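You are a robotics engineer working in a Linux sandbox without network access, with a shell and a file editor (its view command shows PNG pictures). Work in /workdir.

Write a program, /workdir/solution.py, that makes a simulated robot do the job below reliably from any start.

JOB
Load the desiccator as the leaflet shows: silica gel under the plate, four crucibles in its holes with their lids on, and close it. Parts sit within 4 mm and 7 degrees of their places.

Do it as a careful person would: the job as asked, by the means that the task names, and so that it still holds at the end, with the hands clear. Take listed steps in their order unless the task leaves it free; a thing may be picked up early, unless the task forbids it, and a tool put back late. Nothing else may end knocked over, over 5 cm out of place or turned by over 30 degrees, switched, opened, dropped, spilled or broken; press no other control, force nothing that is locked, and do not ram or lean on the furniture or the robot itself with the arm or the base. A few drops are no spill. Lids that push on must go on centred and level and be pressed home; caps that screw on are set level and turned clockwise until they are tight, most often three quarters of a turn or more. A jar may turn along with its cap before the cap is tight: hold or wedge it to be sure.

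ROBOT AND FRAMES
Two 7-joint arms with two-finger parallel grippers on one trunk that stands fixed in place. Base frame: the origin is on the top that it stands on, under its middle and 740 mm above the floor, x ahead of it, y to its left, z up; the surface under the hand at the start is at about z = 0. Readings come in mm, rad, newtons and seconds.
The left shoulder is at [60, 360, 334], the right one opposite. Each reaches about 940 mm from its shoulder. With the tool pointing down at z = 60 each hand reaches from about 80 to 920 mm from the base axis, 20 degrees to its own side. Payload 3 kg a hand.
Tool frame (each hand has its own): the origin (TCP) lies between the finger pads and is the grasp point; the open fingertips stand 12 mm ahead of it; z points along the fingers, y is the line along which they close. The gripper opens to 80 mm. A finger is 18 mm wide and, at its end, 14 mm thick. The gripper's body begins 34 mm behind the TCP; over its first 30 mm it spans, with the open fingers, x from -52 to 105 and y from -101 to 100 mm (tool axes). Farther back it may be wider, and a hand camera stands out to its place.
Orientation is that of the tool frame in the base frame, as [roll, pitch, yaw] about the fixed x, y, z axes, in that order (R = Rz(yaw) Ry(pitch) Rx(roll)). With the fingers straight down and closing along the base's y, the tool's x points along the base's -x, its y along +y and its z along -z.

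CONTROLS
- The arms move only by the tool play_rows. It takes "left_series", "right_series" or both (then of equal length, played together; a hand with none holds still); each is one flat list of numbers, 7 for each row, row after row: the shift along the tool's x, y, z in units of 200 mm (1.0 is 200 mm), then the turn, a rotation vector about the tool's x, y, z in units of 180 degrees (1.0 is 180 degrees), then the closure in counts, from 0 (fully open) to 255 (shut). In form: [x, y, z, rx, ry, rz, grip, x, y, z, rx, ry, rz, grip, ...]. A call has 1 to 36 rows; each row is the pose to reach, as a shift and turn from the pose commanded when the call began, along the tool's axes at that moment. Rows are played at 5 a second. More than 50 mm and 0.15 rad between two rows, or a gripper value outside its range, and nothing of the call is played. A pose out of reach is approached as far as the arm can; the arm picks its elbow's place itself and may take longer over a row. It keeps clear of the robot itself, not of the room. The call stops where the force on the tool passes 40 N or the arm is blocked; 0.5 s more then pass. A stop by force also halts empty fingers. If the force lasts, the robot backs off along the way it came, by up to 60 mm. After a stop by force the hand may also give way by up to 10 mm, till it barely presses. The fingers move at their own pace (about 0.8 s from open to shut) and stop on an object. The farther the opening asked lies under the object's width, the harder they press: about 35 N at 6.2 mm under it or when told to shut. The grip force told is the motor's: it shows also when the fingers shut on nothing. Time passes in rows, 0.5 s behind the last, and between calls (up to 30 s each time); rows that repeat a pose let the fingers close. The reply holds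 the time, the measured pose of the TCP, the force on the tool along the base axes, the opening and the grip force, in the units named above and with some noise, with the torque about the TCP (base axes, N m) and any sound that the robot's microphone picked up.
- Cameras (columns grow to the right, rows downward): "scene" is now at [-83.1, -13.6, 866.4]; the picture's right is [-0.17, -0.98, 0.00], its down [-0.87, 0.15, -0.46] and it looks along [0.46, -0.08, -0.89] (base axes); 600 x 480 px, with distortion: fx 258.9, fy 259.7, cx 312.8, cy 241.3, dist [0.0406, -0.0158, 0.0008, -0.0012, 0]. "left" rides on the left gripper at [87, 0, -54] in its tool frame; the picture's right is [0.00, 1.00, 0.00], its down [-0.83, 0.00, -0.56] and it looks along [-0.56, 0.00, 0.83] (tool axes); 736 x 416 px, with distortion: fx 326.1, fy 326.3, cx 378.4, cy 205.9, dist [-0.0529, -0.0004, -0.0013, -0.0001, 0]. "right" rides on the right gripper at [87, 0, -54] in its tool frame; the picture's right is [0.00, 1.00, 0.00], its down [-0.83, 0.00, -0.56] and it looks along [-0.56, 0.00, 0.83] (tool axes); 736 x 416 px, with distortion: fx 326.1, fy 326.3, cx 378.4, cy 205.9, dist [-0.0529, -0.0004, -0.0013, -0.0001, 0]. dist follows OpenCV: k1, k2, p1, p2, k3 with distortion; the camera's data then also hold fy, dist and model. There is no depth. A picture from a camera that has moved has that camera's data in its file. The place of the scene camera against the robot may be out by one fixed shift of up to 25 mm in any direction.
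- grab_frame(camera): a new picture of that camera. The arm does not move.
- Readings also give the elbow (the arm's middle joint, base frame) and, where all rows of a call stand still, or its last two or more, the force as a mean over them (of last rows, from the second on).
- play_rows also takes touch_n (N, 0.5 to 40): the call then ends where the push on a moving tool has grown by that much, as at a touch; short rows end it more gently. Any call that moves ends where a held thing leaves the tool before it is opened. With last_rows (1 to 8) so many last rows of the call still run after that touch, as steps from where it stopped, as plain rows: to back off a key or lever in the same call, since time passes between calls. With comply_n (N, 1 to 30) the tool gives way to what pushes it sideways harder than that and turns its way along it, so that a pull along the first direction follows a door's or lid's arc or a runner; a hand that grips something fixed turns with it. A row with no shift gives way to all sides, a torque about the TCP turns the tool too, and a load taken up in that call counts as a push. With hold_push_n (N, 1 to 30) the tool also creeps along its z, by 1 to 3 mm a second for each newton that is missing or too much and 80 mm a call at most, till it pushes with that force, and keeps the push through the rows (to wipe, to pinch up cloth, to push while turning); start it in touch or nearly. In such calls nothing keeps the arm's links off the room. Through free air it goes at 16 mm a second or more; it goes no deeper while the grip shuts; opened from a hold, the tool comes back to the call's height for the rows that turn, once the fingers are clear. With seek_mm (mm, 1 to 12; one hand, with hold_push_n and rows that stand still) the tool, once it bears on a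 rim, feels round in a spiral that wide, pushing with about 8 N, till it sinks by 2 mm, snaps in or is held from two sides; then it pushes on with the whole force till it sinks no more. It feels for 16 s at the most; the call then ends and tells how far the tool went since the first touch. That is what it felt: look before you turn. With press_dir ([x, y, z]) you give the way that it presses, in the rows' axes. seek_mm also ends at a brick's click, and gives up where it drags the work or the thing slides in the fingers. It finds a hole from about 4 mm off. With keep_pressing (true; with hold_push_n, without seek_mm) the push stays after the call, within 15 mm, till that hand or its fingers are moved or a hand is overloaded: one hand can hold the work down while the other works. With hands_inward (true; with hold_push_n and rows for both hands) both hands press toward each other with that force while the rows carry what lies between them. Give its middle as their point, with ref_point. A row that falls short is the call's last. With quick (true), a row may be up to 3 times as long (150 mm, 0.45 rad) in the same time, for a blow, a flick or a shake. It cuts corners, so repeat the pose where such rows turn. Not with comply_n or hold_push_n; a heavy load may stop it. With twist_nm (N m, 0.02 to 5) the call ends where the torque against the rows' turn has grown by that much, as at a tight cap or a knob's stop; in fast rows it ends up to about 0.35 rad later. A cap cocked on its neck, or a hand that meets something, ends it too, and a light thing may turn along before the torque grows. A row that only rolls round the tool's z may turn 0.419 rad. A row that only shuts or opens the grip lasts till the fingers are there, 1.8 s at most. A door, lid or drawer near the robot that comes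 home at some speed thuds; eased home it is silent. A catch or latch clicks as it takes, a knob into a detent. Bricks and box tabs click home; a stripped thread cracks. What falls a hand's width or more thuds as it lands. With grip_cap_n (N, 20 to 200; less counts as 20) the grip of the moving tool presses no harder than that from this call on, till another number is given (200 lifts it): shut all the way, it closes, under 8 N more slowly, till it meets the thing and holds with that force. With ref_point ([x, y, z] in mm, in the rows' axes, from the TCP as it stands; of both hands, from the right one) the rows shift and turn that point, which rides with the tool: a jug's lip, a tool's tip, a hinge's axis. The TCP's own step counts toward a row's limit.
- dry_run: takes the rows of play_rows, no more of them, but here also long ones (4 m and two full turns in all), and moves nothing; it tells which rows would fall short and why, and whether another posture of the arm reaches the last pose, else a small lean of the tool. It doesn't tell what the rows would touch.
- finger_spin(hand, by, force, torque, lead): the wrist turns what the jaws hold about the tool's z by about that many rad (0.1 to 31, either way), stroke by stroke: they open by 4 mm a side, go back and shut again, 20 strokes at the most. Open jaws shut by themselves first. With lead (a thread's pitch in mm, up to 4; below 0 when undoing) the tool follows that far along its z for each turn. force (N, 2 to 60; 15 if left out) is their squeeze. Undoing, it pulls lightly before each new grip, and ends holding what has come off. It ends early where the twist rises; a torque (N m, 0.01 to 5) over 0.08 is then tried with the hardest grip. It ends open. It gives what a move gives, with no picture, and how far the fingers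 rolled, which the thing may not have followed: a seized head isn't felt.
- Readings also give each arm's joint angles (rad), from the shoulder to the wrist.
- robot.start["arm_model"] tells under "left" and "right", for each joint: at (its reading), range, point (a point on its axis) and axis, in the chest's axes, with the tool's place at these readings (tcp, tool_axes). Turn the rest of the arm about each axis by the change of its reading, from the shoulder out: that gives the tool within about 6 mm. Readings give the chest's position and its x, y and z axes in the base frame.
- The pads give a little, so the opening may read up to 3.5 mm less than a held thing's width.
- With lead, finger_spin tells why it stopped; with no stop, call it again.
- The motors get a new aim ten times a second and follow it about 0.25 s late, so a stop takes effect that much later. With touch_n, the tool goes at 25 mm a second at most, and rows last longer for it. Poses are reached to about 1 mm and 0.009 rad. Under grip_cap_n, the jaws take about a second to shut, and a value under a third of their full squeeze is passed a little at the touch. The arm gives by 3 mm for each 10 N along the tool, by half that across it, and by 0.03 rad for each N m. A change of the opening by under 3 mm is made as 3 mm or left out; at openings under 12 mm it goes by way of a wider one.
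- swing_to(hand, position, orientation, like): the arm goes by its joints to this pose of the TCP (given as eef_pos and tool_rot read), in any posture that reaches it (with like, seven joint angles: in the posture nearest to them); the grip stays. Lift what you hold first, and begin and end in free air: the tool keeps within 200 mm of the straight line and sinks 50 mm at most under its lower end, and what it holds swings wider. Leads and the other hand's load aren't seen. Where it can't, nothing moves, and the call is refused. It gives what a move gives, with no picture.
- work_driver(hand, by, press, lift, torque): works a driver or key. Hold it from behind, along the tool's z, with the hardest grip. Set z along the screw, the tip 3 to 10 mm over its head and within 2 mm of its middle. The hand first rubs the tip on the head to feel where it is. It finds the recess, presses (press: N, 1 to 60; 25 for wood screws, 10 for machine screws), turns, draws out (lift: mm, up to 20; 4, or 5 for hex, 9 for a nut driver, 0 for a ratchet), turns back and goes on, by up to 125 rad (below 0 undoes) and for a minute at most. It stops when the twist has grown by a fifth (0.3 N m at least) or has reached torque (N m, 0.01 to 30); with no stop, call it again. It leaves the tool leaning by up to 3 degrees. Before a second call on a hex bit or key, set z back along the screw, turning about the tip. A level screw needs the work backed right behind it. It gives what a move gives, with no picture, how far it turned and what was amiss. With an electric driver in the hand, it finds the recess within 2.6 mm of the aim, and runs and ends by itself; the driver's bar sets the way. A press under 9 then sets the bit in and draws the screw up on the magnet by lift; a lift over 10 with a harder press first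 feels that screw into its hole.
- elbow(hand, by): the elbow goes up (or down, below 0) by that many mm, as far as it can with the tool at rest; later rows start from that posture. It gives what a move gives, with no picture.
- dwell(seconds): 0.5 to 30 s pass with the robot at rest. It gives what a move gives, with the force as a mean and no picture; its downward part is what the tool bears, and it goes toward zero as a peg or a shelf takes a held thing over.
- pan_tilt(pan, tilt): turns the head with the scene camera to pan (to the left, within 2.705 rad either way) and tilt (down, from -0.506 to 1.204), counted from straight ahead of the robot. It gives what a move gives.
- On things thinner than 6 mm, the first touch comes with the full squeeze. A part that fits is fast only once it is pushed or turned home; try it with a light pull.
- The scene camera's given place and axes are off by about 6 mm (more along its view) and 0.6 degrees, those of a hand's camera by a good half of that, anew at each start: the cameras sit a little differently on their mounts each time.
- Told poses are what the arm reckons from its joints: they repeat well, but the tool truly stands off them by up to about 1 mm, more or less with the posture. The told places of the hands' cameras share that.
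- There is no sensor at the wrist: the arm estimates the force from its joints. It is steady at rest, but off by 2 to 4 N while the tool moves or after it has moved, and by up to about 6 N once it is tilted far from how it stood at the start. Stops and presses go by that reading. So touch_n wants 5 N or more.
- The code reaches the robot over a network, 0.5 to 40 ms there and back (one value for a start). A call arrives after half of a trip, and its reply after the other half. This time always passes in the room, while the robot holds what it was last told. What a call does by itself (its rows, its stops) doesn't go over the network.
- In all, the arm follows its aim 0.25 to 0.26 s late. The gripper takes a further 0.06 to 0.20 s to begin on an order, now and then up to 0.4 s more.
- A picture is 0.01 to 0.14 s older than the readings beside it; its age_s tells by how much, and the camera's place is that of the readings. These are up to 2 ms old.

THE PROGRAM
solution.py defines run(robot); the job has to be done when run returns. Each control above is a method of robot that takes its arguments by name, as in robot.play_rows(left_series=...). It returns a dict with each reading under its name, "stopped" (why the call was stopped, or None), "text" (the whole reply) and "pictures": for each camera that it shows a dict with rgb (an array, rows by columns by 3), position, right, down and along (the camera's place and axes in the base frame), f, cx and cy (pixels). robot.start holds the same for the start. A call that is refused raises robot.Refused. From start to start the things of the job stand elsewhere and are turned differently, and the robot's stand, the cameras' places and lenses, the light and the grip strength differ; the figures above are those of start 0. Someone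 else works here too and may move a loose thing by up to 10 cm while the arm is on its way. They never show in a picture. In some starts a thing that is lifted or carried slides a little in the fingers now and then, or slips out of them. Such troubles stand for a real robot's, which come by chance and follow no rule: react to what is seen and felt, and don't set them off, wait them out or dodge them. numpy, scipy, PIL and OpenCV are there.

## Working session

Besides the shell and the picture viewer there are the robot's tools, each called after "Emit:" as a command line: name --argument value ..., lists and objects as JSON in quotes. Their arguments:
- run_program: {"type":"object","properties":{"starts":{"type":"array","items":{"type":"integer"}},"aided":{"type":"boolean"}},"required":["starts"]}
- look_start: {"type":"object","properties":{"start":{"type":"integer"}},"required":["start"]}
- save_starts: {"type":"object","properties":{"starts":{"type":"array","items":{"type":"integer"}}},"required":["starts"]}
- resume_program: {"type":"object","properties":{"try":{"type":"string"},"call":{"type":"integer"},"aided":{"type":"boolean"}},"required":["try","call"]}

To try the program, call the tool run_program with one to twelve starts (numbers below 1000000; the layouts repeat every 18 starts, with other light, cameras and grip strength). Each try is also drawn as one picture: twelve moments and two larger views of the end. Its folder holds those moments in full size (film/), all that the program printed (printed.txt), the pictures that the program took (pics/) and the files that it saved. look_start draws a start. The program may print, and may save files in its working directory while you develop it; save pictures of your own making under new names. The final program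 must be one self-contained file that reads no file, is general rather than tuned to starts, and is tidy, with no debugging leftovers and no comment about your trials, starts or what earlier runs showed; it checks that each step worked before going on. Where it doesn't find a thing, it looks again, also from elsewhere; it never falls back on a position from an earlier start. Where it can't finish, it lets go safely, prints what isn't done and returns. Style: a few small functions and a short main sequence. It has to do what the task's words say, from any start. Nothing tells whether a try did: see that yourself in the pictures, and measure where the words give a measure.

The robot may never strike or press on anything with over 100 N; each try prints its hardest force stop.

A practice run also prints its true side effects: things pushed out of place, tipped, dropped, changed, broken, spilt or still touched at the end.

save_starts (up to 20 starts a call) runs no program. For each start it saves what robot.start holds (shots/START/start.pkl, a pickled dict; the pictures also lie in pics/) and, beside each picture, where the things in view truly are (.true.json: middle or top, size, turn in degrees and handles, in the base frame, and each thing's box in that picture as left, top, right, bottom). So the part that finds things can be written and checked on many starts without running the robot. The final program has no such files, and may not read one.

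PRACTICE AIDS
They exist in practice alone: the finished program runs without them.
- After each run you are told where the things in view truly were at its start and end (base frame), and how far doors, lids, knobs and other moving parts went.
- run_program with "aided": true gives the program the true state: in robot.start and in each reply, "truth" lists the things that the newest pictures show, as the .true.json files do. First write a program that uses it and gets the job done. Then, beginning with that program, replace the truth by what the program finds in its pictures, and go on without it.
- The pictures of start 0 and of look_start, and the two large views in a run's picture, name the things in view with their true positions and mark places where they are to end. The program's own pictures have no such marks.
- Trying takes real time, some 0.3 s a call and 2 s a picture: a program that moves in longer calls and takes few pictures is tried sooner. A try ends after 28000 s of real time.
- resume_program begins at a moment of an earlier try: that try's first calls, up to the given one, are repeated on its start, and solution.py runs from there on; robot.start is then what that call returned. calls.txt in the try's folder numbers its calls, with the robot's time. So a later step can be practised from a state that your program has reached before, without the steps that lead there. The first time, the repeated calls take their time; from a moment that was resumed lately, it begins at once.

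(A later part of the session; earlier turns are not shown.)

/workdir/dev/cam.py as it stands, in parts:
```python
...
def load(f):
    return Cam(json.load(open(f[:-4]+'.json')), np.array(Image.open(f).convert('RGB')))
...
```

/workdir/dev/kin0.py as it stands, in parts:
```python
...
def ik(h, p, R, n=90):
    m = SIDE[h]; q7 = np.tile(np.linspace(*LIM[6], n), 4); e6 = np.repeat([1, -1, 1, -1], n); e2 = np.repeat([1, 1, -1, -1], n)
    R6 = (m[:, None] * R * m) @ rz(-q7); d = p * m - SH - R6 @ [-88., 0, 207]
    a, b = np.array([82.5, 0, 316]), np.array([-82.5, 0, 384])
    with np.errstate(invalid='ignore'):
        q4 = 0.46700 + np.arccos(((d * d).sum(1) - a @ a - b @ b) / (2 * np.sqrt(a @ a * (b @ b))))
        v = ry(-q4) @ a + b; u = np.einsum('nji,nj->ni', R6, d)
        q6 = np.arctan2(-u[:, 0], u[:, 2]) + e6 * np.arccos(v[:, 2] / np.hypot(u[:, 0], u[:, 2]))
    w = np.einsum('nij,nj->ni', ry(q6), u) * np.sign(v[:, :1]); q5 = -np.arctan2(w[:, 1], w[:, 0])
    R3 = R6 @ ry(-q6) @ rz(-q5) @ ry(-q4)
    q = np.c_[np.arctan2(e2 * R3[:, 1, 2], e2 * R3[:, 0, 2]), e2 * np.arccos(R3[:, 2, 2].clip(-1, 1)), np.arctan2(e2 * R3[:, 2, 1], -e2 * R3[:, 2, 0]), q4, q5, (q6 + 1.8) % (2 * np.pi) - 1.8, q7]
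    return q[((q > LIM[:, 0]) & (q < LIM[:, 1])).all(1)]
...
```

View /tmp/a.png

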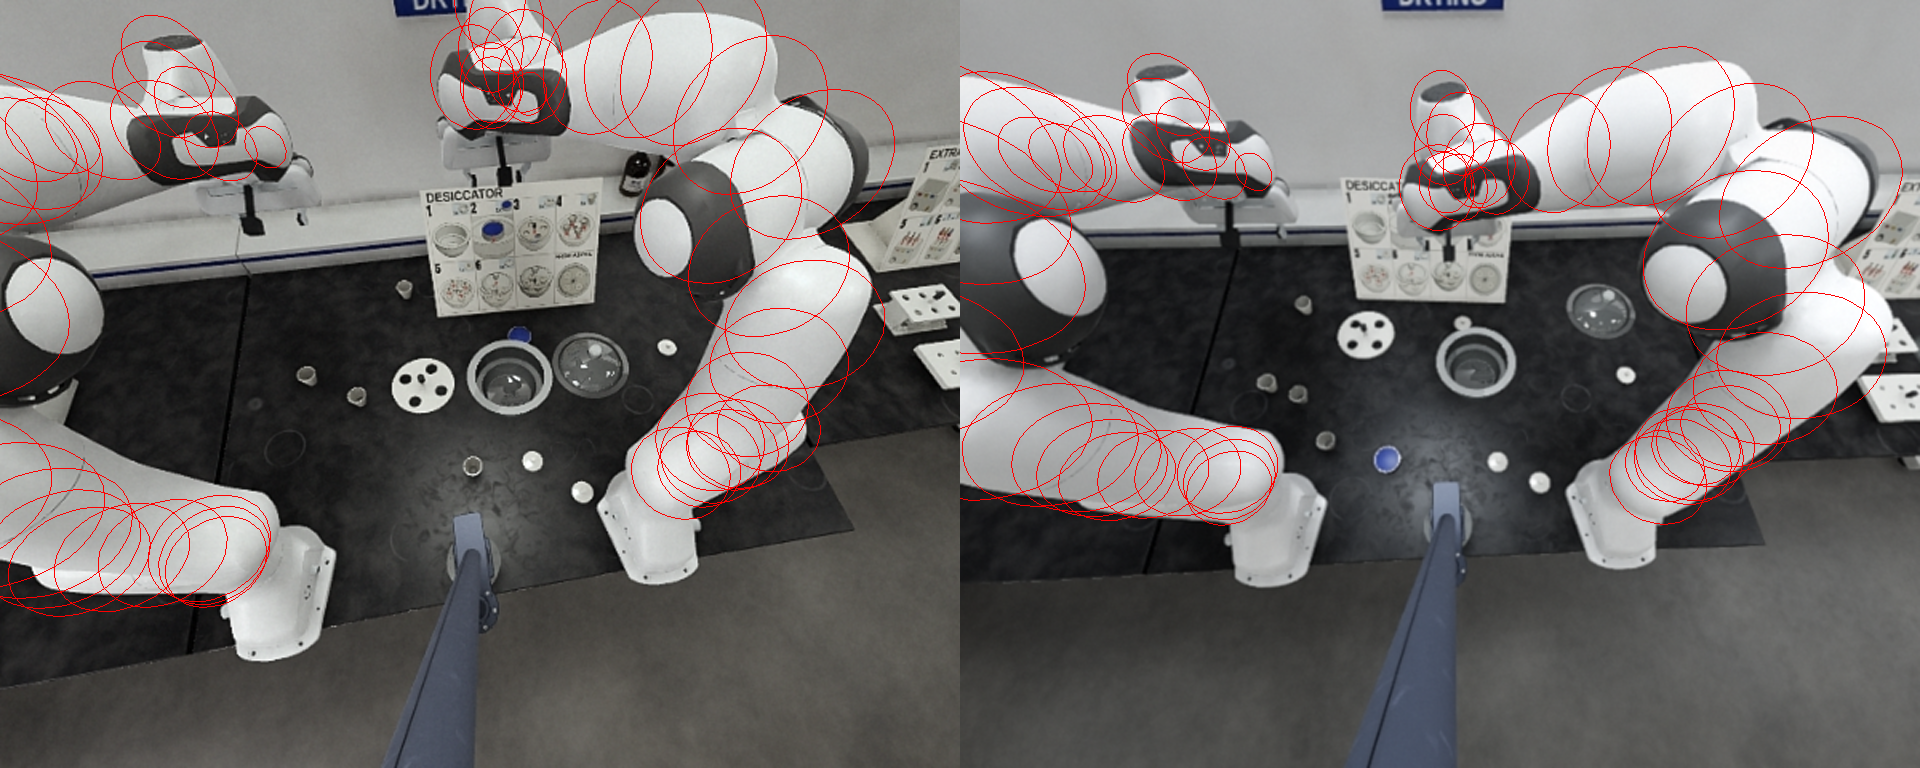

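```bash
cd /workdir; mkdir -p src; cat > dev/layouts.py <<'E'
import json, numpy as np
KIND={'glass desiccator':'bowl','silica gel tin':'tin','porcelain plate':'plate','crucible':'crucible','crucible lid':'lid','desiccator lid':'cover','leaflet':'leaflet'}
def layout(s):
    out=[]
    for c in ['scene','left','right']:
        for t in json.load(open(f'/workdir/shots/{s}/pics/000_{c}.true.json'))['things']:
            if t['name'] in KIND:
                e=(KIND[t['name']],tuple(t['centre'][:2]),t['yaw'])
                if e not in out: out.append(e)
    return out
E
cat > src/00_head.py <<'E'
"""Loads a desiccator: gel tin, plate, four crucibles, their lids, and the glass cover.

Lengths are in mm and angles in rad, in the base frame unless said otherwise.
"""
from dataclasses import dataclass, field

import cv2
import numpy as np
from scipy.ndimage import map_coordinates, maximum_filter
from scipy.optimize import least_squares
from scipy.sparse.csgraph import dijkstra
from scipy.spatial.distance import cdist
from scipy.spatial.transform import Rotation

UP = np.array([0., 0., 1.])
HANDS = ("left", "right")


E
cat > src/20_kin.py <<'E'
# ---------------------------------------------------------------- arm geometry

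MIRROR = {"left": np.array([1., -1., 1.]), "right": np.ones(3)}  # the left arm mirrors the right one
SHOULDER = np.array([60., -360., 334.])
UPPER_ARM, FOREARM, WRIST = np.array([[82.5, 0, 316], [-82.5, 0, 384], [-88, 0, 207]])
JOINT_RANGE = np.array([[-2.862, -1.727, -2.862, .105, -2.862, -.575, -3.647],
                        [2.862, 1.727, 2.862, 3.036, 2.862, 2.4, 2.076]])
LINK_BALLS = [np.array(balls, float) for balls in (  # x, y, z, radius in the frame of each joint
    [(0, -15, -110, 58), (0, -45, -55, 58), (0, -72, 0, 58), (0, -20, 0, 58)],
    [(0, 25, 0, 58), (0, 72, 0, 58), (0, 45, 55, 58), (0, 15, 110, 58), (0, 0, 165, 58)],
    [(0, 0, 220, 58), (40, 25, 270, 58), (82, 54, 316, 58)],
    [(0, -54, 0, 58), (-40, -25, 48, 58), (-82, 0, 95, 58)],
    [(0, 0, -235, 58), (0, 20, -185, 55), (0, 65, -130, 38), (0, 85, -70, 38), (0, 78, 0, 54)],
    [(0, 0, 0, 54), (-44, 0, -25, 50), (-88, 0, -36, 48), (-88, 0, 20, 48)],
    [(0, 0, -130, 46), (0, -62, -124, 28), (-38, 0, -76, 25), (92, 0, -62, 19), (55, 0, -80, 14)]
    + [(0, y, -56, 23) for y in range(-81, 82, 27)] + [(0, y, -80, 32) for y in range(-72, 73, 48)])]
INNER, MIDDLE = 10, 17  # the balls before INNER are the shoulder's; those from MIDDLE on the wrist's and the hand's
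FEET = np.array([(0, 0, 52, 80), (40, 0, 26, 110), (0, 0, 32, 110)]  # x, y, radius, top
                + [(x, s * 360, r, top) for s in (1, -1) for x, r, top in ((60, 62, 200), (0, 75, 110), (30, 100, 20))])
MAST = np.array([(-.23 * h, 0, 110 + h, 28) for h in range(0, 720, 40)])


def turn(axis, angle):
    """Rotation matrices about a base axis ("y" or "z") for any array of angles."""
    c, s, o = np.cos(angle), np.sin(angle), np.zeros_like(angle)
    rows = [c, -s, o, s, c, o, o, o, o + 1] if axis == "z" else [c, o, s, o, o + 1, o, -s, o, c]
    return np.stack(rows, -1).reshape(np.shape(angle) + (3, 3))


def pointing(yaw, lean=0.):
    """Tool axes with the fingers down, the camera looking toward yaw and the fingers leaning that way."""
    return turn("z", float(yaw)) @ turn("y", np.pi - lean)


def frames(hand, q):
    """Origin and axes of each joint's frame for the postures q; the last one is the tool."""
    mirror, origin, axes, out = MIRROR[hand], np.broadcast_to(SHOULDER, q.shape[:-1] + (3,)), np.eye(3), []
    for joint, link in enumerate([0 * UP, 0 * UP, UPPER_ARM, FOREARM, 0 * UP, WRIST, 0 * UP]):
        axes = axes @ turn("zy"[joint % 2], q[..., joint])
        out.append((origin * mirror, mirror[:, None] * axes * mirror))
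        origin = origin + axes @ link
    return out


def postures(hand, position, axes, count=90):
    """The postures that give a tool pose, solved in closed form for a fan of last-joint angles."""
    mirror, q7 = MIRROR[hand], np.tile(np.linspace(*JOINT_RANGE[:, 6], count), 4)
    wrist_sign, shoulder_sign = np.repeat([[1, -1, 1, -1], [1, 1, -1, -1]], count, axis=1)
    sixth = (mirror[:, None] * axes * mirror) @ turn("z", -q7)
    reach = position * mirror - SHOULDER - sixth @ WRIST
    a, b = np.linalg.norm([UPPER_ARM, FOREARM], axis=1)
    with np.errstate(invalid="ignore"):
        q4 = np.arccos(UPPER_ARM @ FOREARM / (a * b)) + np.arccos(((reach ** 2).sum(1) - a * a - b * b) / (2 * a * b))
        v, u = turn("y", -q4) @ UPPER_ARM + FOREARM, np.einsum("nji,nj->ni", sixth, reach)
        q6 = np.arctan2(-u[:, 0], u[:, 2]) + wrist_sign * np.arccos(v[:, 2] / np.hypot(u[:, 0], u[:, 2]))
    w = np.einsum("nij,nj->ni", turn("y", q6), u) * np.sign(v[:, :1])
    q5 = -np.arctan2(w[:, 1], w[:, 0])
    third = sixth @ turn("y", -q6) @ turn("z", -q5) @ turn("y", -q4)
    side = third * shoulder_sign[:, None, None]
    q = np.c_[np.arctan2(side[:, 1, 2], side[:, 0, 2]), shoulder_sign * np.arccos(third[:, 2, 2].clip(-1, 1)),
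              np.arctan2(side[:, 2, 1], -side[:, 2, 0]), q4, q5, (q6 + 2) % (2 * np.pi) - 2, q7]
    return q[joint_room(q) > .04]


def joint_room(q):
    return np.minimum(q - JOINT_RANGE[0], JOINT_RANGE[1] - q).min(-1)


def arm_balls(hand, q, extra=()):
    """Centres and radii of the balls that fill the arm, and of extra ones that ride on the tool."""
    links = [balls * [*MIRROR[hand], 1] for balls in LINK_BALLS]
    links[-1] = np.vstack([links[-1], *extra])
    centres = [origin[..., None, :] + balls[:, :3] @ np.swapaxes(axes, -1, -2)
               for (origin, axes), balls in zip(frames(hand, q), links)]
    return np.concatenate(centres, -2), np.concatenate(links)[:, 3]


def finger_balls(opening):
    return np.array([(0, s * (opening / 2 + out), z, r) for s in (1, -1) for out, z, r in ((7, 2, 10), (14, -22, 13))])


def post_gaps(points, posts):
    """Distance of each point from the nearest of some upright cylinders."""
    aside = cdist(points[:, :2], posts[:, :2]) - posts[:, 2]
    above = points[:, 2:] - posts[:, 3]
    return np.where((aside > 0) & (above > 0), np.hypot(aside, above), np.maximum(aside, above)).min(1)


def self_gaps(centres, radii, other_arm):
    """For each posture, the least distance of the arm from itself, the robot's fixed parts and the other arm."""
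    points, shape = centres.reshape(-1, 3), centres.shape[:2]
    fixed = np.vstack([MAST, other_arm])
    gaps = (cdist(points, fixed[:, :3]) - fixed[:, 3]).min(1).reshape(shape) - radii
    feet = post_gaps(points, FEET).reshape(shape) - radii
    own = np.linalg.norm(centres[:, MIDDLE:, None] - centres[:, None, :INNER], axis=-1)
    own -= radii[MIDDLE:, None] + radii[:INNER]
    return np.minimum.reduce([gaps.min(1), feet[:, INNER:].min(1), own.min((1, 2))])


E
cat > /tmp/t.py <<'E'
import sys,time; sys.path.insert(0,'/workdir/dev')
exec(open('/workdir/src/00_head.py').read()+open('/workdir/src/20_kin.py').read())
np.set_printoptions(precision=2,suppress=True,linewidth=150)
def parked(h):
    Q=postures(h,np.array([330,-520,330.])*MIRROR[h],pointing(-.6*MIRROR[h][1])); q=Q[(abs(Q[:,4])+abs(Q[:,2])).argmin()]
    c,r=arm_balls(h,q,[finger_balls(80)]); return np.c_[c,r]
for pt,zg in [((98,-243),24),((85,-210),24),((82,-182),24),((216,-335),24),((208,-356),24),((162,-274),24),((175,-294),24),((204,-535),24),((78,60),35),((115,27),35),((101,-50),30),((176,218),35),((194,274),35),((96,-107),35),((811,-44),24)]:
  print(pt)
  for h in HANDS:
    other=parked('left' if h=='right' else 'right'); line=[]
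    for lean in (0,15,-15,-30,-45):
        best=[]
        for yaw in range(-180,180,15):
            R=pointing(np.radians(yaw),np.radians(lean)); p=np.array([*pt,zg],float)
            ch=None
            for d in (126,63,0):
                Q=postures(h,p-R[:,2]*d/-R[2,2],R)
                if not len(Q): ch=None; break
                if ch is None: ch=Q[:,None]
                else:
                    D=cdist(ch[:,-1],Q); ch=np.concatenate([ch,Q[D.argmin(1)][:,None]],1)[D.min(1)<.6]
                    if not len(ch): ch=None; break
            if ch is None: continue
            c,r=arm_balls(h,ch.reshape(-1,7),[finger_balls(30)]); g=np.minimum(self_gaps(c,r,other),(c[:,:-4,2]-r[:-4]).min(1)+12).reshape(len(ch),3).min(1)
            k=g.argmax(); best.append((g[k],yaw,joint_room(ch[k]).min()))
        if best: line.append('%d:(g%.0f y%d m%.2f)'%(lean,*max(best)))
    print('    ',h,*line)
E
time python3 /tmp/t.py
```

```text
(98, -243)
     left 0:(g-52 y-75 m0.21) 15:(g20 y-135 m0.21) -15:(g-1 y15 m0.19) -30:(g12 y30 m0.26) -45:(g21 y60 m0.34)
     right -45:(g20 y45 m0.12)
(85, -210)
     left 0:(g-18 y-60 m0.06) 15:(g48 y-105 m0.69) -15:(g24 y120 m0.19) -30:(g36 y30 m0.72) -45:(g38 y45 m0.44)
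     right -30:(g19 y45 m0.06) -45:(g33 y60 m0.08)
(82, -182)
     left 0:(g10 y-60 m0.69) 15:(g47 y-120 m0.62) -15:(g43 y30 m0.51) -30:(g43 y30 m0.39) -45:(g38 y15 m0.80)
     right -30:(g21 y30 m0.09) -45:(g38 y30 m0.20)
(216, -335)
     left 0:(g-5 y75 m0.14) 15:(g53 y-150 m0.16) -15:(g36 y60 m0.08) -30:(g49 y60 m0.13) -45:(g38 y15 m0.51)
     right -30:(g43 y-30 m0.06) -45:(g38 y15 m0.17)
(208, -356)
     left 0:(g-27 y165 m0.14) 15:(g38 y-150 m0.17) -15:(g17 y60 m0.15) -30:(g37 y45 m0.06) -45:(g38 y30 m0.65)
     right -30:(g29 y-30 m0.04) -45:(g38 y0 m0.18)
(162, -274)
     left 0:(g-35 y-90 m0.21) 15:(g31 y-165 m0.29) -15:(g17 y90 m0.15) -30:(g28 y90 m0.22) -45:(g35 y0 m0.08)
     right -45:(g35 y0 m0.13)
(175, -294)
     left 0:(g-26 y-165 m0.16) 15:(g31 y-120 m0.09) -15:(g15 y75 m0.23) -30:(g23 y75 m0.39) -45:(g34 y60 m0.19)
     right -45:(g35 y-15 m0.13)
(204, -535)
     left
     right 15:(g53 y90 m0.06) -15:(g61 y-15 m0.09) -30:(g58 y15 m0.09) -45:(g38 y-60 m0.04)
(78, 60)
     left 0:(g-9 y90 m0.10) 15:(g5 y-135 m0.07) -15:(g-2 y90 m0.09) -30:(g17 y0 m0.19) -45:(g22 y30 m0.11)
     right 0:(g-1 y-165 m0.43) 15:(g10 y-165 m0.48) -15:(g2 y0 m0.13) -30:(g17 y0 m0.52) -45:(g24 y30 m0.83)
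(115, 27)
     left 0:(g5 y-120 m0.12) 15:(g16 y165 m0.32) -15:(g15 y-30 m0.31) -30:(g24 y-30 m0.06) -45:(g32 y-15 m0.48)
     right 0:(g7 y60 m0.34) 15:(g17 y-120 m0.51) -15:(g9 y60 m0.50) -30:(g24 y-30 m0.28) -45:(g32 y-15 m0.06)
(101, -50)
     left 0:(g4 y-180 m0.41) 15:(g16 y-180 m0.42) -15:(g7 y0 m0.26) -30:(g24 y15 m0.06) -45:(g29 y0 m0.63)
     right 0:(g4 y-180 m0.04) 15:(g14 y105 m0.15) -15:(g9 y15 m0.19) -30:(g24 y15 m0.37) -45:(g29 y0 m0.31)
(176, 218)
     left -30:(g32 y-15 m0.12) -45:(g49 y-60 m0.23)
     right 0:(g7 y-180 m0.09) 15:(g64 y150 m0.88) -15:(g51 y-105 m0.05) -30:(g69 y0 m0.58) -45:(g49 y0 m0.26)
(194, 274)
     left -30:(g42 y-75 m0.04) -45:(g49 y-45 m0.16)
     right 0:(g-4 y165 m0.36) 15:(g58 y-180 m0.41) -15:(g36 y15 m0.06) -30:(g50 y15 m0.11) -45:(g49 y-75 m0.14)
(96, -107)
     left 0:(g39 y150 m0.59) 15:(g46 y165 m0.70) -15:(g37 y-15 m0.45) -30:(g54 y-15 m0.74) -45:(g49 y0 m0.79)
     right 15:(g39 y90 m0.05) -15:(g27 y-105 m0.08) -30:(g39 y0 m0.09) -45:(g49 y0 m0.26)
(811, -44)
     left -30:(g58 y-165 m0.31) -45:(g38 y-165 m0.24)
     right 15:(g53 y90 m0.31) -15:(g67 y135 m0.31) -30:(g58 y-90 m0.42) -45:(g38 y135 m0.29)
real	0m8.879s
user	0m8.848s
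sys	0m0.112s
```

```bash
cd /workdir; cat > src/10_parts.py <<'E'
# ---------------------------------------------------------------- the parts

@dataclass(frozen=True)
class Part:
    radius: float
    height: float
    width: float = 0.   # between the fingers
    hold_z: float = 0.  # where the middle of the pads goes, above its foot
    floor_z: float = 0.  # the lowest that a fingertip may go
    seat_z: float = 0.  # height of its foot in the desiccator


PARTS = {
    "bowl": Part(93, 92),
    "tin": Part(29, 23, width=57.5, hold_z=26.5, floor_z=5, seat_z=6),
    "plate": Part(74, 47, width=17.6, hold_z=39, floor_z=20, seat_z=42),
    "crucible": Part(19.5, 37, width=38.6, hold_z=33, floor_z=10, seat_z=32),
    "lid": Part(22, 24, width=10.9, hold_z=20.5, floor_z=11.5, seat_z=62.7),
    "cover": Part(92, 75, width=33.7, hold_z=67, floor_z=57, seat_z=92),
}
STEPS = ["tin", "plate"] + 4 * ["crucible"] + 4 * ["lid"] + ["cover"]
HOLE_RING, HOLE_RADIUS, PLATE_FACE = 47., 14.6, 6.5
LEAFLET_HALF, LEAFLET_DEPTH, LEAFLET_TOP = 210., 193., np.array([134., 265.])  # the top edge: how far back, how high


@dataclass(eq=False)
class Thing:
    kind: str
    foot: np.ndarray  # the middle of its underside
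    axis: np.ndarray = field(default_factory=UP.copy)


class Stuck(Exception):
    """A step that could not be done."""


E
cat > src/30_arms.py <<'E'
# ---------------------------------------------------------------- moving among the things

CRUISE = 120.  # height above the bench at which a hand and its load travel
YAWS = np.radians(np.arange(-180, 180, 15))


@dataclass(eq=False)
class Way:
    """Tool axes and the straight run of points that the tool is to follow with them."""
    axes: np.ndarray
    points: np.ndarray
    cost: float = 0.
    note: object = None


class Arms:
    """Both arms, with a map of what they must keep clear of."""

    def __init__(self, robot):
        self.robot, self.read = robot, dict(robot.start)
        self.things, self.leaflet, self.rest = [], None, {}
        self.grip = dict.fromkeys(HANDS, 0)
        self.load, self.level = np.empty((0, 4)), None  # balls round the held thing, and its axis, in the tool frame
        self.active = None
        self.random = np.random.default_rng(0)

    def call(self, control, **arguments):
        reply = getattr(self.robot, control)(**arguments)
        self.read.update(reply)
        return reply

    def pose(self, hand):
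        axes = Rotation.from_euler("xyz", self.read[hand + "_tool_rot"]).as_matrix()
        return np.array(self.read[hand + "_eef_pos"]), axes

    def joints(self, hand):
        return np.array(self.read[hand + "_joint angles"])

    def rows(self, hand, points, axes, step):
        """The rows that lead from the present pose through the points, in steps of at most that length."""
        here, now = self.pose(hand)
        swing = Rotation.from_matrix(now.T @ axes).as_rotvec()
        path = [here]
        for point in np.reshape(points, (-1, 3)):
            count = int(max(np.linalg.norm(point - path[-1]) / step, np.linalg.norm(swing) / .1)) + 1
            path += list(np.linspace(path[-1], point, count + 1)[1:])
        shares = np.linspace(0, 1, len(path))[1:, None]
        rows = np.c_[(path[1:] - here) @ now / 200, shares * swing / np.pi, np.full(len(shares), self.grip[hand])]
        return {hand + "_series": rows.ravel().tolist()}

    def move(self, hand, points, axes, step=25., **options):
        """A straight move. True if it was not stopped."""
        return not self.call("play_rows", **self.rows(hand, points, axes, step), **options)["stopped"]

    def set_grip(self, hand, opening, **options):
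        self.grip[hand] = int(round(255 * (1 - np.clip(opening, 0, 80) / 80)))
        self.call("play_rows", **{hand + "_series": 2 * [0, 0, 0, 0, 0, 0, self.grip[hand]]}, **options)

    def room_gaps(self, points, skip=()):
        """Distance of each point from the things on the bench, the leaflet, and the shelf and wall behind it."""
        posts = [(*t.foot[:2], PARTS[t.kind].radius, t.foot[2] + PARTS[t.kind].height)
                 for t in self.things if t not in skip]
        gaps = np.minimum(points[:, 0] + 350, 850 - abs(points[:, 1]))
        if posts:
            gaps = np.minimum(gaps, post_gaps(points, np.array(posts)))
        if self.leaflet is not None:
            back, along, up = ((points - [*self.leaflet[:2], 0]) @ turn("z", self.leaflet[2])).T
            face = (up * LEAFLET_TOP[0] - back * LEAFLET_TOP[1]) / np.hypot(*LEAFLET_TOP)
            tent = np.maximum.reduce([face, abs(along) - LEAFLET_HALF, back - LEAFLET_DEPTH, up - LEAFLET_TOP[1]]) - 5
            shelf = np.maximum(LEAFLET_DEPTH + 30 - back, up - 220)
            gaps = np.minimum.reduce([gaps, tent, shelf, LEAFLET_DEPTH + 130 - back])
        return gaps

    def gaps(self, hand, q, opening, skip=(), floor=None):
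        """The clearance of each posture. Without a floor, the fingers and their load may come down to the bench."""
        other = HANDS[hand == "left"]
        other_arm = arm_balls(other, self.rest.get(other, self.joints(other)), [finger_balls(80)])
        extra = np.vstack([finger_balls(opening), self.load if hand == self.active else self.load[:0]])
        centres, radii = arm_balls(hand, q, [extra])
        room = self.room_gaps(centres[:, INNER:].reshape(-1, 3), skip).reshape(len(q), -1) - radii[INNER:]
        low = centres[..., 2] - radii
        low = low[:, :-len(extra)] + 10 if floor is None else low - floor
        return np.minimum.reduce([self_gaps(centres, radii, np.column_stack(other_arm)), room.min(1), low.min(1)])

    def best_posture(self, hand, way, opening, skip):
        """The cost and the first posture of the arm's best run along a way, or None."""
        chain = postures(hand, way.points[0], way.axes)[:, None]
        for point in way.points[1:]:
            q = postures(hand, point, way.axes)
            if not len(q) or not len(chain):
                return None
            apart = cdist(chain[:, -1], q)
            chain = np.concatenate([chain, q[apart.argmin(1), None]], 1)[apart.min(1) < .55]
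        chain = chain[frames(hand, chain)[3][0][..., 2].min(1) > 380]
        if not len(chain):
            return None
        gap = self.gaps(hand, chain.reshape(-1, 7), opening, skip).reshape(len(chain), -1).min(1)
        first = chain[:, 0]
        cost = (way.cost + np.maximum(40 - gap, 0) ** 2 / 100 + 30 * np.maximum(.35 - joint_room(chain).min(1), 0) ** 2
                + abs(first) @ [0, 0, .3, 0, .4, 0, 0] + .15 * np.linalg.norm(first - self.joints(hand), axis=1))
        cost[gap < 6] = np.inf
        return (cost.min() + .6 * (hand != self.active), first[cost.argmin()]) if cost.min() < np.inf else None

    def ranked(self, hands, ways, opening, skip):
        """Yields hand, way and posture, the cheapest first; costly ways are worked out only when their turn comes."""
        waiting, ready = sorted(ways, key=lambda way: -way.cost), []
        while waiting or ready:
            if ready and (not waiting or ready[-1][0] <= waiting[-1].cost + 1):
                yield ready.pop()[1:]
                continue
            way = waiting.pop()
            found = [(hand, self.best_posture(hand, way, opening, skip)) for hand in hands]
            ready += [(best[0], hand, way, best[1]) for hand, best in found if best]
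            ready.sort(key=lambda entry: -entry[0])

    def route(self, hand, goal, tilt):
        """Postures that lead to the goal by straight joint moves, clear of everything and with the load upright."""
        start, opening = self.joints(hand), self.read[hand + "_grip_width"]
        ends = np.array([start, goal])
        centres, radii = arm_balls(hand, ends, [finger_balls(opening), self.load])
        margin = min(25., self.gaps(hand, ends, opening, floor=-np.inf).min() - 4)
        floor = min(CRUISE, (centres[..., 2] - radii).min()) - 15 - margin

        def clear(q):
            upright = True if self.level is None else (frames(hand, q)[-1][1] @ self.level)[:, 2] > np.cos(tilt)
            return upright & (self.gaps(hand, q, opening, floor=floor) > margin)

        def passable(a, b):
            return clear(np.linspace(a, b, int(abs(a - b).max() / .04) + 3)[1:-1]).all()

        if passable(start, goal):
            return [goal]
        nodes = []
        for _ in range(100):
            near, axes = frames(hand, ends[self.random.integers(2)])[-1]
            point = near * [.8, .8, 0] + [80, 0, 0] + self.random.uniform([-150, -150, 150], [150, 150, 420])
            q = postures(hand, point, turn("z", self.random.uniform(-np.pi, np.pi)) @ axes, 40)
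            nodes += list(self.random.permutation(q)[:3])
        nodes = np.vstack([ends, np.array(nodes)[clear(np.array(nodes))]])
        lengths, checked = cdist(nodes, nodes) + .4, set()
        for _ in range(250):
            previous = dijkstra(lengths, indices=1, return_predecessors=True)[1]
            if previous[0] < 0:
                break
            path = [0]
            while path[-1] != 1:
                path.append(previous[path[-1]])
            for a, b in zip(path, path[1:]):
                if (a, b) not in checked and not passable(nodes[a], nodes[b]):
                    lengths[a, b] = lengths[b, a] = np.inf
                    break
                checked.add((a, b))
            else:
                return list(nodes[path[1:]])
        return None

    def swing(self, hand, goal):
        """Takes the arm to a posture. False if there is no way."""
        path = self.route(hand, goal, .2) or (self.level is not None and self.route(hand, goal, .6))
        for node in path or []:
            start = self.joints(hand)
            for q in np.linspace(start, node, int(abs(node - start).max() / 1.3) + 2)[1:]:
                position, axes = frames(hand, q)[-1]
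                try:
                    reply = self.call("swing_to", hand=hand, position=position.tolist(), like=q.tolist(),
                                      orientation=Rotation.from_matrix(axes).as_euler("xyz").tolist())
                except self.robot.Refused:
                    return False
                if reply["stopped"]:
                    return False
        return bool(path)

    def park(self):
        if self.active and not self.swing(self.active, self.rest[self.active]):
            raise Stuck(f"the {self.active} arm finds no way to its rest")
        self.active = None

    def reach(self, hands, ways, opening, skip=()):
        """Brings a hand to the first point of the best way that it can follow. Gives the hand and the way."""
        for _, (hand, way, q) in zip(range(12), self.ranked(hands, ways, opening, skip)):
            if hand != self.active:
                self.park()
                self.active = hand
            if self.swing(hand, q):
                if "fall short" not in self.robot.dry_run(**self.rows(hand, way.points, way.axes, 45))["text"]:
                    return hand, way
        raise Stuck("no arm gets there")


def grasp_point(part, axes):
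    """Where the TCP goes, from the foot of an upright part, so that the pads lie on its axis."""
    reach_down = 9 * (abs(axes[2, 0]) + abs(axes[2, 2]))
    return max(part.hold_z, part.floor_z + reach_down) * UP - 3 * axes[:, 2]


def approach(point, axes, rise):
    """Three points on the tool's axis that end at the given one."""
    return point + np.outer([1, .5, 0], axes[:, 2] * rise / axes[2, 2])


def grasp_ways(thing):
    ways = []
    for lean, lean_cost in ((0, 0), (15, 6), (-15, 6), (-30, 6), (-45, 7), (27, 8)):
        for yaw in YAWS:
            axes = pointing(yaw, np.radians(lean))
            point = thing.foot + grasp_point(PARTS[thing.kind], axes)
            ways += [Way(axes, approach(point, axes, rise * -axes[2, 2]), lean_cost + cost, lean)
                     for rise, cost in ((CRUISE, 0), (60, 2))]
    return ways


E
cat src/00_head.py src/10_parts.py src/20_kin.py src/30_arms.py > solution.py; cat >> solution.py <<'E'
import time
def run(robot):
    np.set_printoptions(precision=2, suppress=True, linewidth=170)
    A = Arms(robot)
    KIND={'glass desiccator':'bowl','silica gel tin':'tin','porcelain plate':'plate','crucible':'crucible','crucible lid':'lid','desiccator lid':'cover'}
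    for t in robot.start['truth']:
        if t['name'] in KIND: A.things.append(Thing(KIND[t['name']], np.array([*t['centre'][:2], 0.])))
        if t['name'] == 'leaflet':
            a = np.radians(t['yaw'] + 90); A.leaflet = np.r_[np.array(t['centre'][:2]) - 96.5 * np.array([np.cos(a), np.sin(a)]), a]
    call = A.call; stats = []
    def logged(c, **k):
        try: r = call(c, **k)
        except robot.Refused as e:
            print('      refused', str(e)[:80], 'gap here %.0f' % A.gaps(k['hand'], np.array([k['like']]), 40)[0]); raise
        if c == 'swing_to': stats.append(abs(A.joints(k['hand']) - k['like']).max())
        if r['stopped']: print('      STOP', r['stopped'])
        return r
    A.call = logged
    rest = np.array([.7, -.15, -1.6, 2.1, -.1, 1.1, 0])
    for h in HANDS:
        A.set_grip(h, 32)
        print('rest', A.swing(h, rest), A.joints(h), A.pose(h)[0])
    A.rest = dict.fromkeys(HANDS, rest)
    for kind, pt in [('lid', (98, -243)), ('lid', (85, -210)), ('lid', (216, -335)), ('lid', (208, -356)), ('lid', (162, -274)), ('lid', (204, -535)), ('crucible', (78, 60)), ('crucible', (115, 27)), ('crucible', (176, 218)), ('crucible', (194, 274))]:
        th = Thing(kind, np.array([*pt, 0.])); skip = [t for t in A.things if t.kind in ('lid', 'crucible')]
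        op = PARTS[kind].width + 22; t0 = time.time(); seen = set(); n = 0
        for hand, way, q in A.ranked(HANDS, grasp_ways(th), op, skip):
            if (hand, way.note) in seen: continue
            seen.add((hand, way.note)); n += 1
            if n > 4: break
            t1 = time.time()
            if hand != A.active: A.park(); A.active = hand
            ok = A.swing(hand, q)
            qs = [q]
            for p in way.points[1:]:
                Q = postures(hand, p, way.axes); qs.append(Q[np.linalg.norm(Q - qs[-1], axis=1).argmin()])
            txt = robot.dry_run(**A.rows(hand, way.points, way.axes, 45))['text'] if ok else 'NO SWING'
            print(pt, hand, 'lean', way.note, 'yaw %.0f' % np.degrees(np.arctan2(-way.axes[0, 1], way.axes[1, 1])), 'c', way.cost, 'gaps', A.gaps(hand, np.array(qs), op, skip).round(), 'jm %.2f' % joint_room(np.array(qs)).min(), 'plan %.1f' % (t1 - t0), txt.replace('hand would fall short', '')[:110]); t0 = time.time()
    print('like err', np.sort(stats)[::-1][:20], len(stats), np.median(stats))
E
```

```text
(no output)
```

Emit:
run_program --starts '[0]' --aided true

```text
start 0: the program ran to its end; ended at 265 s after 152 calls; force stops 0; side effects: none; picture: runs/007_start0/film.png
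truly, at the start (base frame, mm): glass desiccator middle [354.0, -130.0, 46.0], turned 90.0 degrees; silica gel tin middle [500.0, -183.0, 12.0], turned -169.0 degrees; porcelain plate middle [409.0, 69.0, 24.0], turned 16.0 degrees; crucible middle [465.0, 332.0, 19.0], turned -85.0 degrees; crucible lid middle [98.0, -243.0, 12.0], turned -106.0 degrees; crucible middle [182.0, -22.0, 19.0], turned 146.0 degrees; crucible lid middle [181.0, -153.0, 12.0], turned 132.0 degrees; crucible middle [696.0, 93.0, 19.0], turned -38.0 degrees; crucible lid middle [417.0, -547.0, 12.0], turned 61.0 degrees; crucible middle [390.0, 217.0, 19.0], turned 111.0 degrees; desiccator lid middle [401.0, -343.0, 38.0], turned 82.0 degrees; leaflet middle [694.0, -199.0, 133.0], turned -93.0 degrees
truly, at the end (base frame, mm): glass desiccator middle [354.0, -130.0, 46.0], turned 90.0 degrees; silica gel tin middle [500.0, -183.0, 12.0], turned -169.0 degrees; porcelain plate middle [409.0, 69.0, 24.0], turned 16.0 degrees; crucible lid middle [98.0, -243.0, 12.0], turned -106.0 degrees; crucible middle [182.0, -22.0, 19.0], turned 146.0 degrees; crucible lid middle [181.0, -153.0, 12.0], turned 132.0 degrees; crucible middle [696.0, 93.0, 19.0], turned -38.0 degrees; desiccator lid middle [401.0, -343.0, 38.0], turned 82.0 degrees; result printer middle [475.0, 920.0, 50.0], turned -90.0 degrees
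[35. 35. 28.] jm 0.34 plan 0.2 left : row 4, 5 (row 4: the arm would meet the robot's body; short by 11.0 mm and 0.0 rad; no clear posture re
(162, -274) left lean 27 yaw -105 c 8 gaps [60. 44. 31.] jm 0.50 plan 0.7 every row is in reach
(204, -535) right lean 0 yaw 90 c 2 gaps [87. 95. 67.] jm 0.15 plan 0.1 every row is in reach
(204, -535) right lean -30 yaw -45 c 6 gaps [95. 61. 43.] jm 0.29 plan 0.2 every row is in reach
(204, -535) right lean -45 yaw -0 c 7 gaps [62. 48. 38.] jm 0.28 plan 0.1 every row is in reach
(204, -535) right lean 15 yaw 15 c 6 gaps [49. 52. 52.] jm 0.07 plan 0.5 every row is in reach
(78, 60) right lean -45 yaw 30 c 7 gaps [103.  70.  26.] jm 0.78 plan 2.0 every row is in reach
(78, 60) right lean 27 yaw -120 c 8 gaps [70. 57. 23.] jm 0.71 plan 0.5 every row is in reach
      refused it found no way there; nothing moved gap here -4
(78, 60) left lean -45 yaw 45 c 7 gaps [69. 79. 24.] jm 0.18 plan 0.0 NO SWING
(78, 60) right lean -30 yaw 15 c 6 gaps [82. 47. 15.] jm 0.56 plan 0.0 every row is in reach
(115, 27) right lean -45 yaw 45 c 7 gaps [111.  79.  31.] jm 0.81 plan 1.1 every row is in reach
(115, 27) left lean -45 yaw -15 c 7 gaps [46. 55. 31.] jm 0.52 plan 0.0 every row is in reach
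(115, 27) left lean 27 yaw -180 c 8 gaps [84. 67. 32.] jm 0.30 plan 1.0 every row is in reach
(115, 27) right lean 27 yaw -135 c 8 gaps [96. 64. 32.] jm 0.59 plan 0.0 every row is in reach
(176, 218) right lean 0 yaw 165 c 0 gaps [61. 59. 59.] jm 0.96 plan 0.0 every row is in reach
(176, 218) right lean -30 yaw 15 c 6 gaps [101.  75.  51.] jm 0.98 plan 0.4 every row is in reach
(176, 218) right lean -15 yaw 15 c 6 gaps [64. 52. 40.] jm 1.07 plan 0.2 right : row 5 (row 5: the arm would meet the robot's body; short by 24.0 mm and 0.0 rad; no clear posture reac
(176, 218) right lean 15 yaw 165 c 6 gaps [92. 75. 63.] jm 0.97 plan 0.1 every row is in reach
(194, 274) right lean 0 yaw 165 c 0 gaps [38. 37. 37.] jm 0.98 plan 0.0 every row is in reach
(194, 274) right lean -30 yaw 30 c 6 gaps [66. 51. 34.] jm 0.76 plan 0.3 right : row 5 (row 5: the arm would meet the robot's body; short by 21.0 mm and 0.0 rad; no clear posture reac
(194, 274) right lean -15 yaw 15 c 6 gaps [57. 41. 42.] jm 0.93 plan 0.2 every row is in reach
(194, 274) right lean 15 yaw 165 c 6 gaps [88. 71. 57.] jm 0.94 plan 0.1 every row is in reach
like err [0.29 0.23 0.22 0.13 0.12 0.11 0.1  0.1  0.1  0.09 0.09 0.09 0.08 0.08 0.08 0.08 0.07 0.07 0.07 0.07] 110 0.020999999999999963
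```

```bash
cd /workdir; cat runs/007_start0/printed.txt | cut -c1-220
```

```text
rest True [ 0.68 -0.15 -1.58  2.1  -0.1   1.09  0.  ] [380.7 783.4 311.6]
rest True [ 0.69 -0.15 -1.59  2.1  -0.11  1.1   0.  ] [ 381.  -783.9  311.6]
(98, -243) left lean 15 yaw -135 c 6 gaps [53. 35. 22.] jm 0.84 plan 1.9 left : row 3, 4, 5 (row 3: the arm would meet the robot's body; short by 14.0 mm and 0.0 rad; no clear posture
(98, -243) left lean 27 yaw -120 c 8 gaps [48. 37. 28.] jm 0.50 plan 0.0 left : row 5 (row 5: the arm would meet the robot's body; short by 19.0 mm and 0.0 rad; no clear posture reach
(98, -243) left lean -45 yaw 60 c 7 gaps [47. 39. 23.] jm 0.68 plan 0.2 left : row 5 (row 5: the arm would meet the robot's body; short by 21.0 mm and 0.0 rad; no clear posture reach
(98, -243) right lean -45 yaw 60 c 7 gaps [47. 39. 23.] jm 0.11 plan 0.0 right : row 5 (row 5: the arm would meet the robot's body; short by 20.0 mm and 0.0 rad; no clear posture reac
(85, -210) left lean 15 yaw -135 c 6 gaps [55. 53. 42.] jm 0.71 plan 0.8 every row is in reach
(85, -210) left lean -30 yaw 30 c 6 gaps [80. 54. 37.] jm 0.77 plan 0.0 every row is in reach
(85, -210) left lean -45 yaw 45 c 7 gaps [47. 41. 38.] jm 0.39 plan 0.1 every row is in reach
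(85, -210) left lean 0 yaw -90 c 0 gaps [13. 13. 28.] jm 0.89 plan 0.1 left : row 3, 4, 5 (row 3: the arm would meet the robot's body; short by 25.0 mm and 0.0 rad; no clear posture
(216, -335) left lean 0 yaw -135 c 0 gaps [26. 30. 22.] jm 0.74 plan 0.3 every row is in reach
(216, -335) left lean -15 yaw -30 c 6 gaps [42. 33. 22.] jm 0.60 plan 1.1 left : row 4, 5 (row 4: the arm would meet the robot's body; short by 21.0 mm and 0.0 rad; no clear posture re
(216, -335) left lean 15 yaw 135 c 6 gaps [19. 14. 12.] jm 0.59 plan 0.4 left : row 5 (row 5: the arm would meet the robot's body; short by 24.0 mm and 0.0 rad; no clear posture reach
(216, -335) right lean -15 yaw -30 c 8 gaps [39. 33. 22.] jm 0.13 plan 0.0 right : row 2, 3 (row 2: the arm would meet the robot's body; short by 23.0 mm and 0.0 rad; no clear posture r
      refused it found no way there; nothing moved gap here 12
(208, -356) left lean 0 yaw -135 c 0 gaps [12. 12. 17.] jm 0.63 plan 1.3 NO SWING
(208, -356) left lean 15 yaw -135 c 6 gaps [47. 37. 20.] jm 0.77 plan 0.3 left : row 5 (row 5: the arm would meet the robot's body; short by 12.0 mm and 0.0 rad; no clear posture reach
(208, -356) left lean -15 yaw 45 c 6 gaps [28. 33. 20.] jm 0.06 plan 0.0 left : row 4, 5 (row 4: the arm would meet the robot's body; short by 24.0 mm and 0.0 rad; no clear posture re
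(208, -356) left lean -30 yaw 30 c 6 gaps [55. 29. 14.] jm 0.76 plan 0.0 left : row 5 (row 5: the arm would meet the robot's body; short by 21.0 mm and 0.0 rad; no clear posture reach
(162, -274) left lean 0 yaw -105 c 0 gaps [20. 16. 16.] jm 0.97 plan 0.3 left : row 2, 3, 4, 5 (row 2: the arm would meet the robot's body; short by 5.0 mm and 0.0 rad; no clear postu
(162, -274) left lean 15 yaw -105 c 6 gaps [62. 46. 33.] jm 0.78 plan 0.4 left : row 4, 5 (row 4: the arm would meet the robot's body; short by 25.0 mm and 0.0 rad; no clear posture re
(162, -274) left lean -30 yaw 90 c 6 gaps [35. 35. 28.] jm 0.34 plan 0.2 left : row 4, 5 (row 4: the arm would meet the robot's body; short by 11.0 mm and 0.0 rad; no clear posture re
(162, -274) left lean 27 yaw -105 c 8 gaps [60. 44. 31.] jm 0.50 plan 0.7 every row is in reach
(204, -535) right lean 0 yaw 90 c 2 gaps [87. 95. 67.] jm 0.15 plan 0.1 every row is in reach
(204, -535) right lean -30 yaw -45 c 6 gaps [95. 61. 43.] jm 0.29 plan 0.2 every row is in reach
(204, -535) right lean -45 yaw -0 c 7 gaps [62. 48. 38.] jm 0.28 plan 0.1 every row is in reach
(204, -535) right lean 15 yaw 15 c 6 gaps [49. 52. 52.] jm 0.07 plan 0.5 every row is in reach
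(78, 60) right lean -45 yaw 30 c 7 gaps [103.  70.  26.] jm 0.78 plan 2.0 every row is in reach
(78, 60) right lean 27 yaw -120 c 8 gaps [70. 57. 23.] jm 0.71 plan 0.5 every row is in reach
      refused it found no way there; nothing moved gap here -4
(78, 60) left lean -45 yaw 45 c 7 gaps [69. 79. 24.] jm 0.18 plan 0.0 NO SWING
(78, 60) right lean -30 yaw 15 c 6 gaps [82. 47. 15.] jm 0.56 plan 0.0 every row is in reach
(115, 27) right lean -45 yaw 45 c 7 gaps [111.  79.  31.] jm 0.81 plan 1.1 every row is in reach
(115, 27) left lean -45 yaw -15 c 7 gaps [46. 55. 31.] jm 0.52 plan 0.0 every row is in reach
(115, 27) left lean 27 yaw -180 c 8 gaps [84. 67. 32.] jm 0.30 plan 1.0 every row is in reach
(115, 27) right lean 27 yaw -135 c 8 gaps [96. 64. 32.] jm 0.59 plan 0.0 every row is in reach
(176, 218) right lean 0 yaw 165 c 0 gaps [61. 59. 59.] jm 0.96 plan 0.0 every row is in reach
(176, 218) right lean -30 yaw 15 c 6 gaps [101.  75.  51.] jm 0.98 plan 0.4 every row is in reach
(176, 218) right lean -15 yaw 15 c 6 gaps [64. 52. 40.] jm 1.07 plan 0.2 right : row 5 (row 5: the arm would meet the robot's body; short by 24.0 mm and 0.0 rad; no clear posture reac
(176, 218) right lean 15 yaw 165 c 6 gaps [92. 75. 63.] jm 0.97 plan 0.1 every row is in reach
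(194, 274) right lean 0 yaw 165 c 0 gaps [38. 37. 37.] jm 0.98 plan 0.0 every row is in reach
(194, 274) right lean -30 yaw 30 c 6 gaps [66. 51. 34.] jm 0.76 plan 0.3 right : row 5 (row 5: the arm would meet the robot's body; short by 21.0 mm and 0.0 rad; no clear posture reac
(194, 274) right lean -15 yaw 15 c 6 gaps [57. 41. 42.] jm 0.93 plan 0.2 every row is in reach
(194, 274) right lean 15 yaw 165 c 6 gaps [88. 71. 57.] jm 0.94 plan 0.1 every row is in reach
like err [0.29 0.23 0.22 0.13 0.12 0.11 0.1  0.1  0.1  0.09 0.09 0.09 0.08 0.08 0.08 0.08 0.07 0.07 0.07 0.07] 110 0.020999999999999963
```

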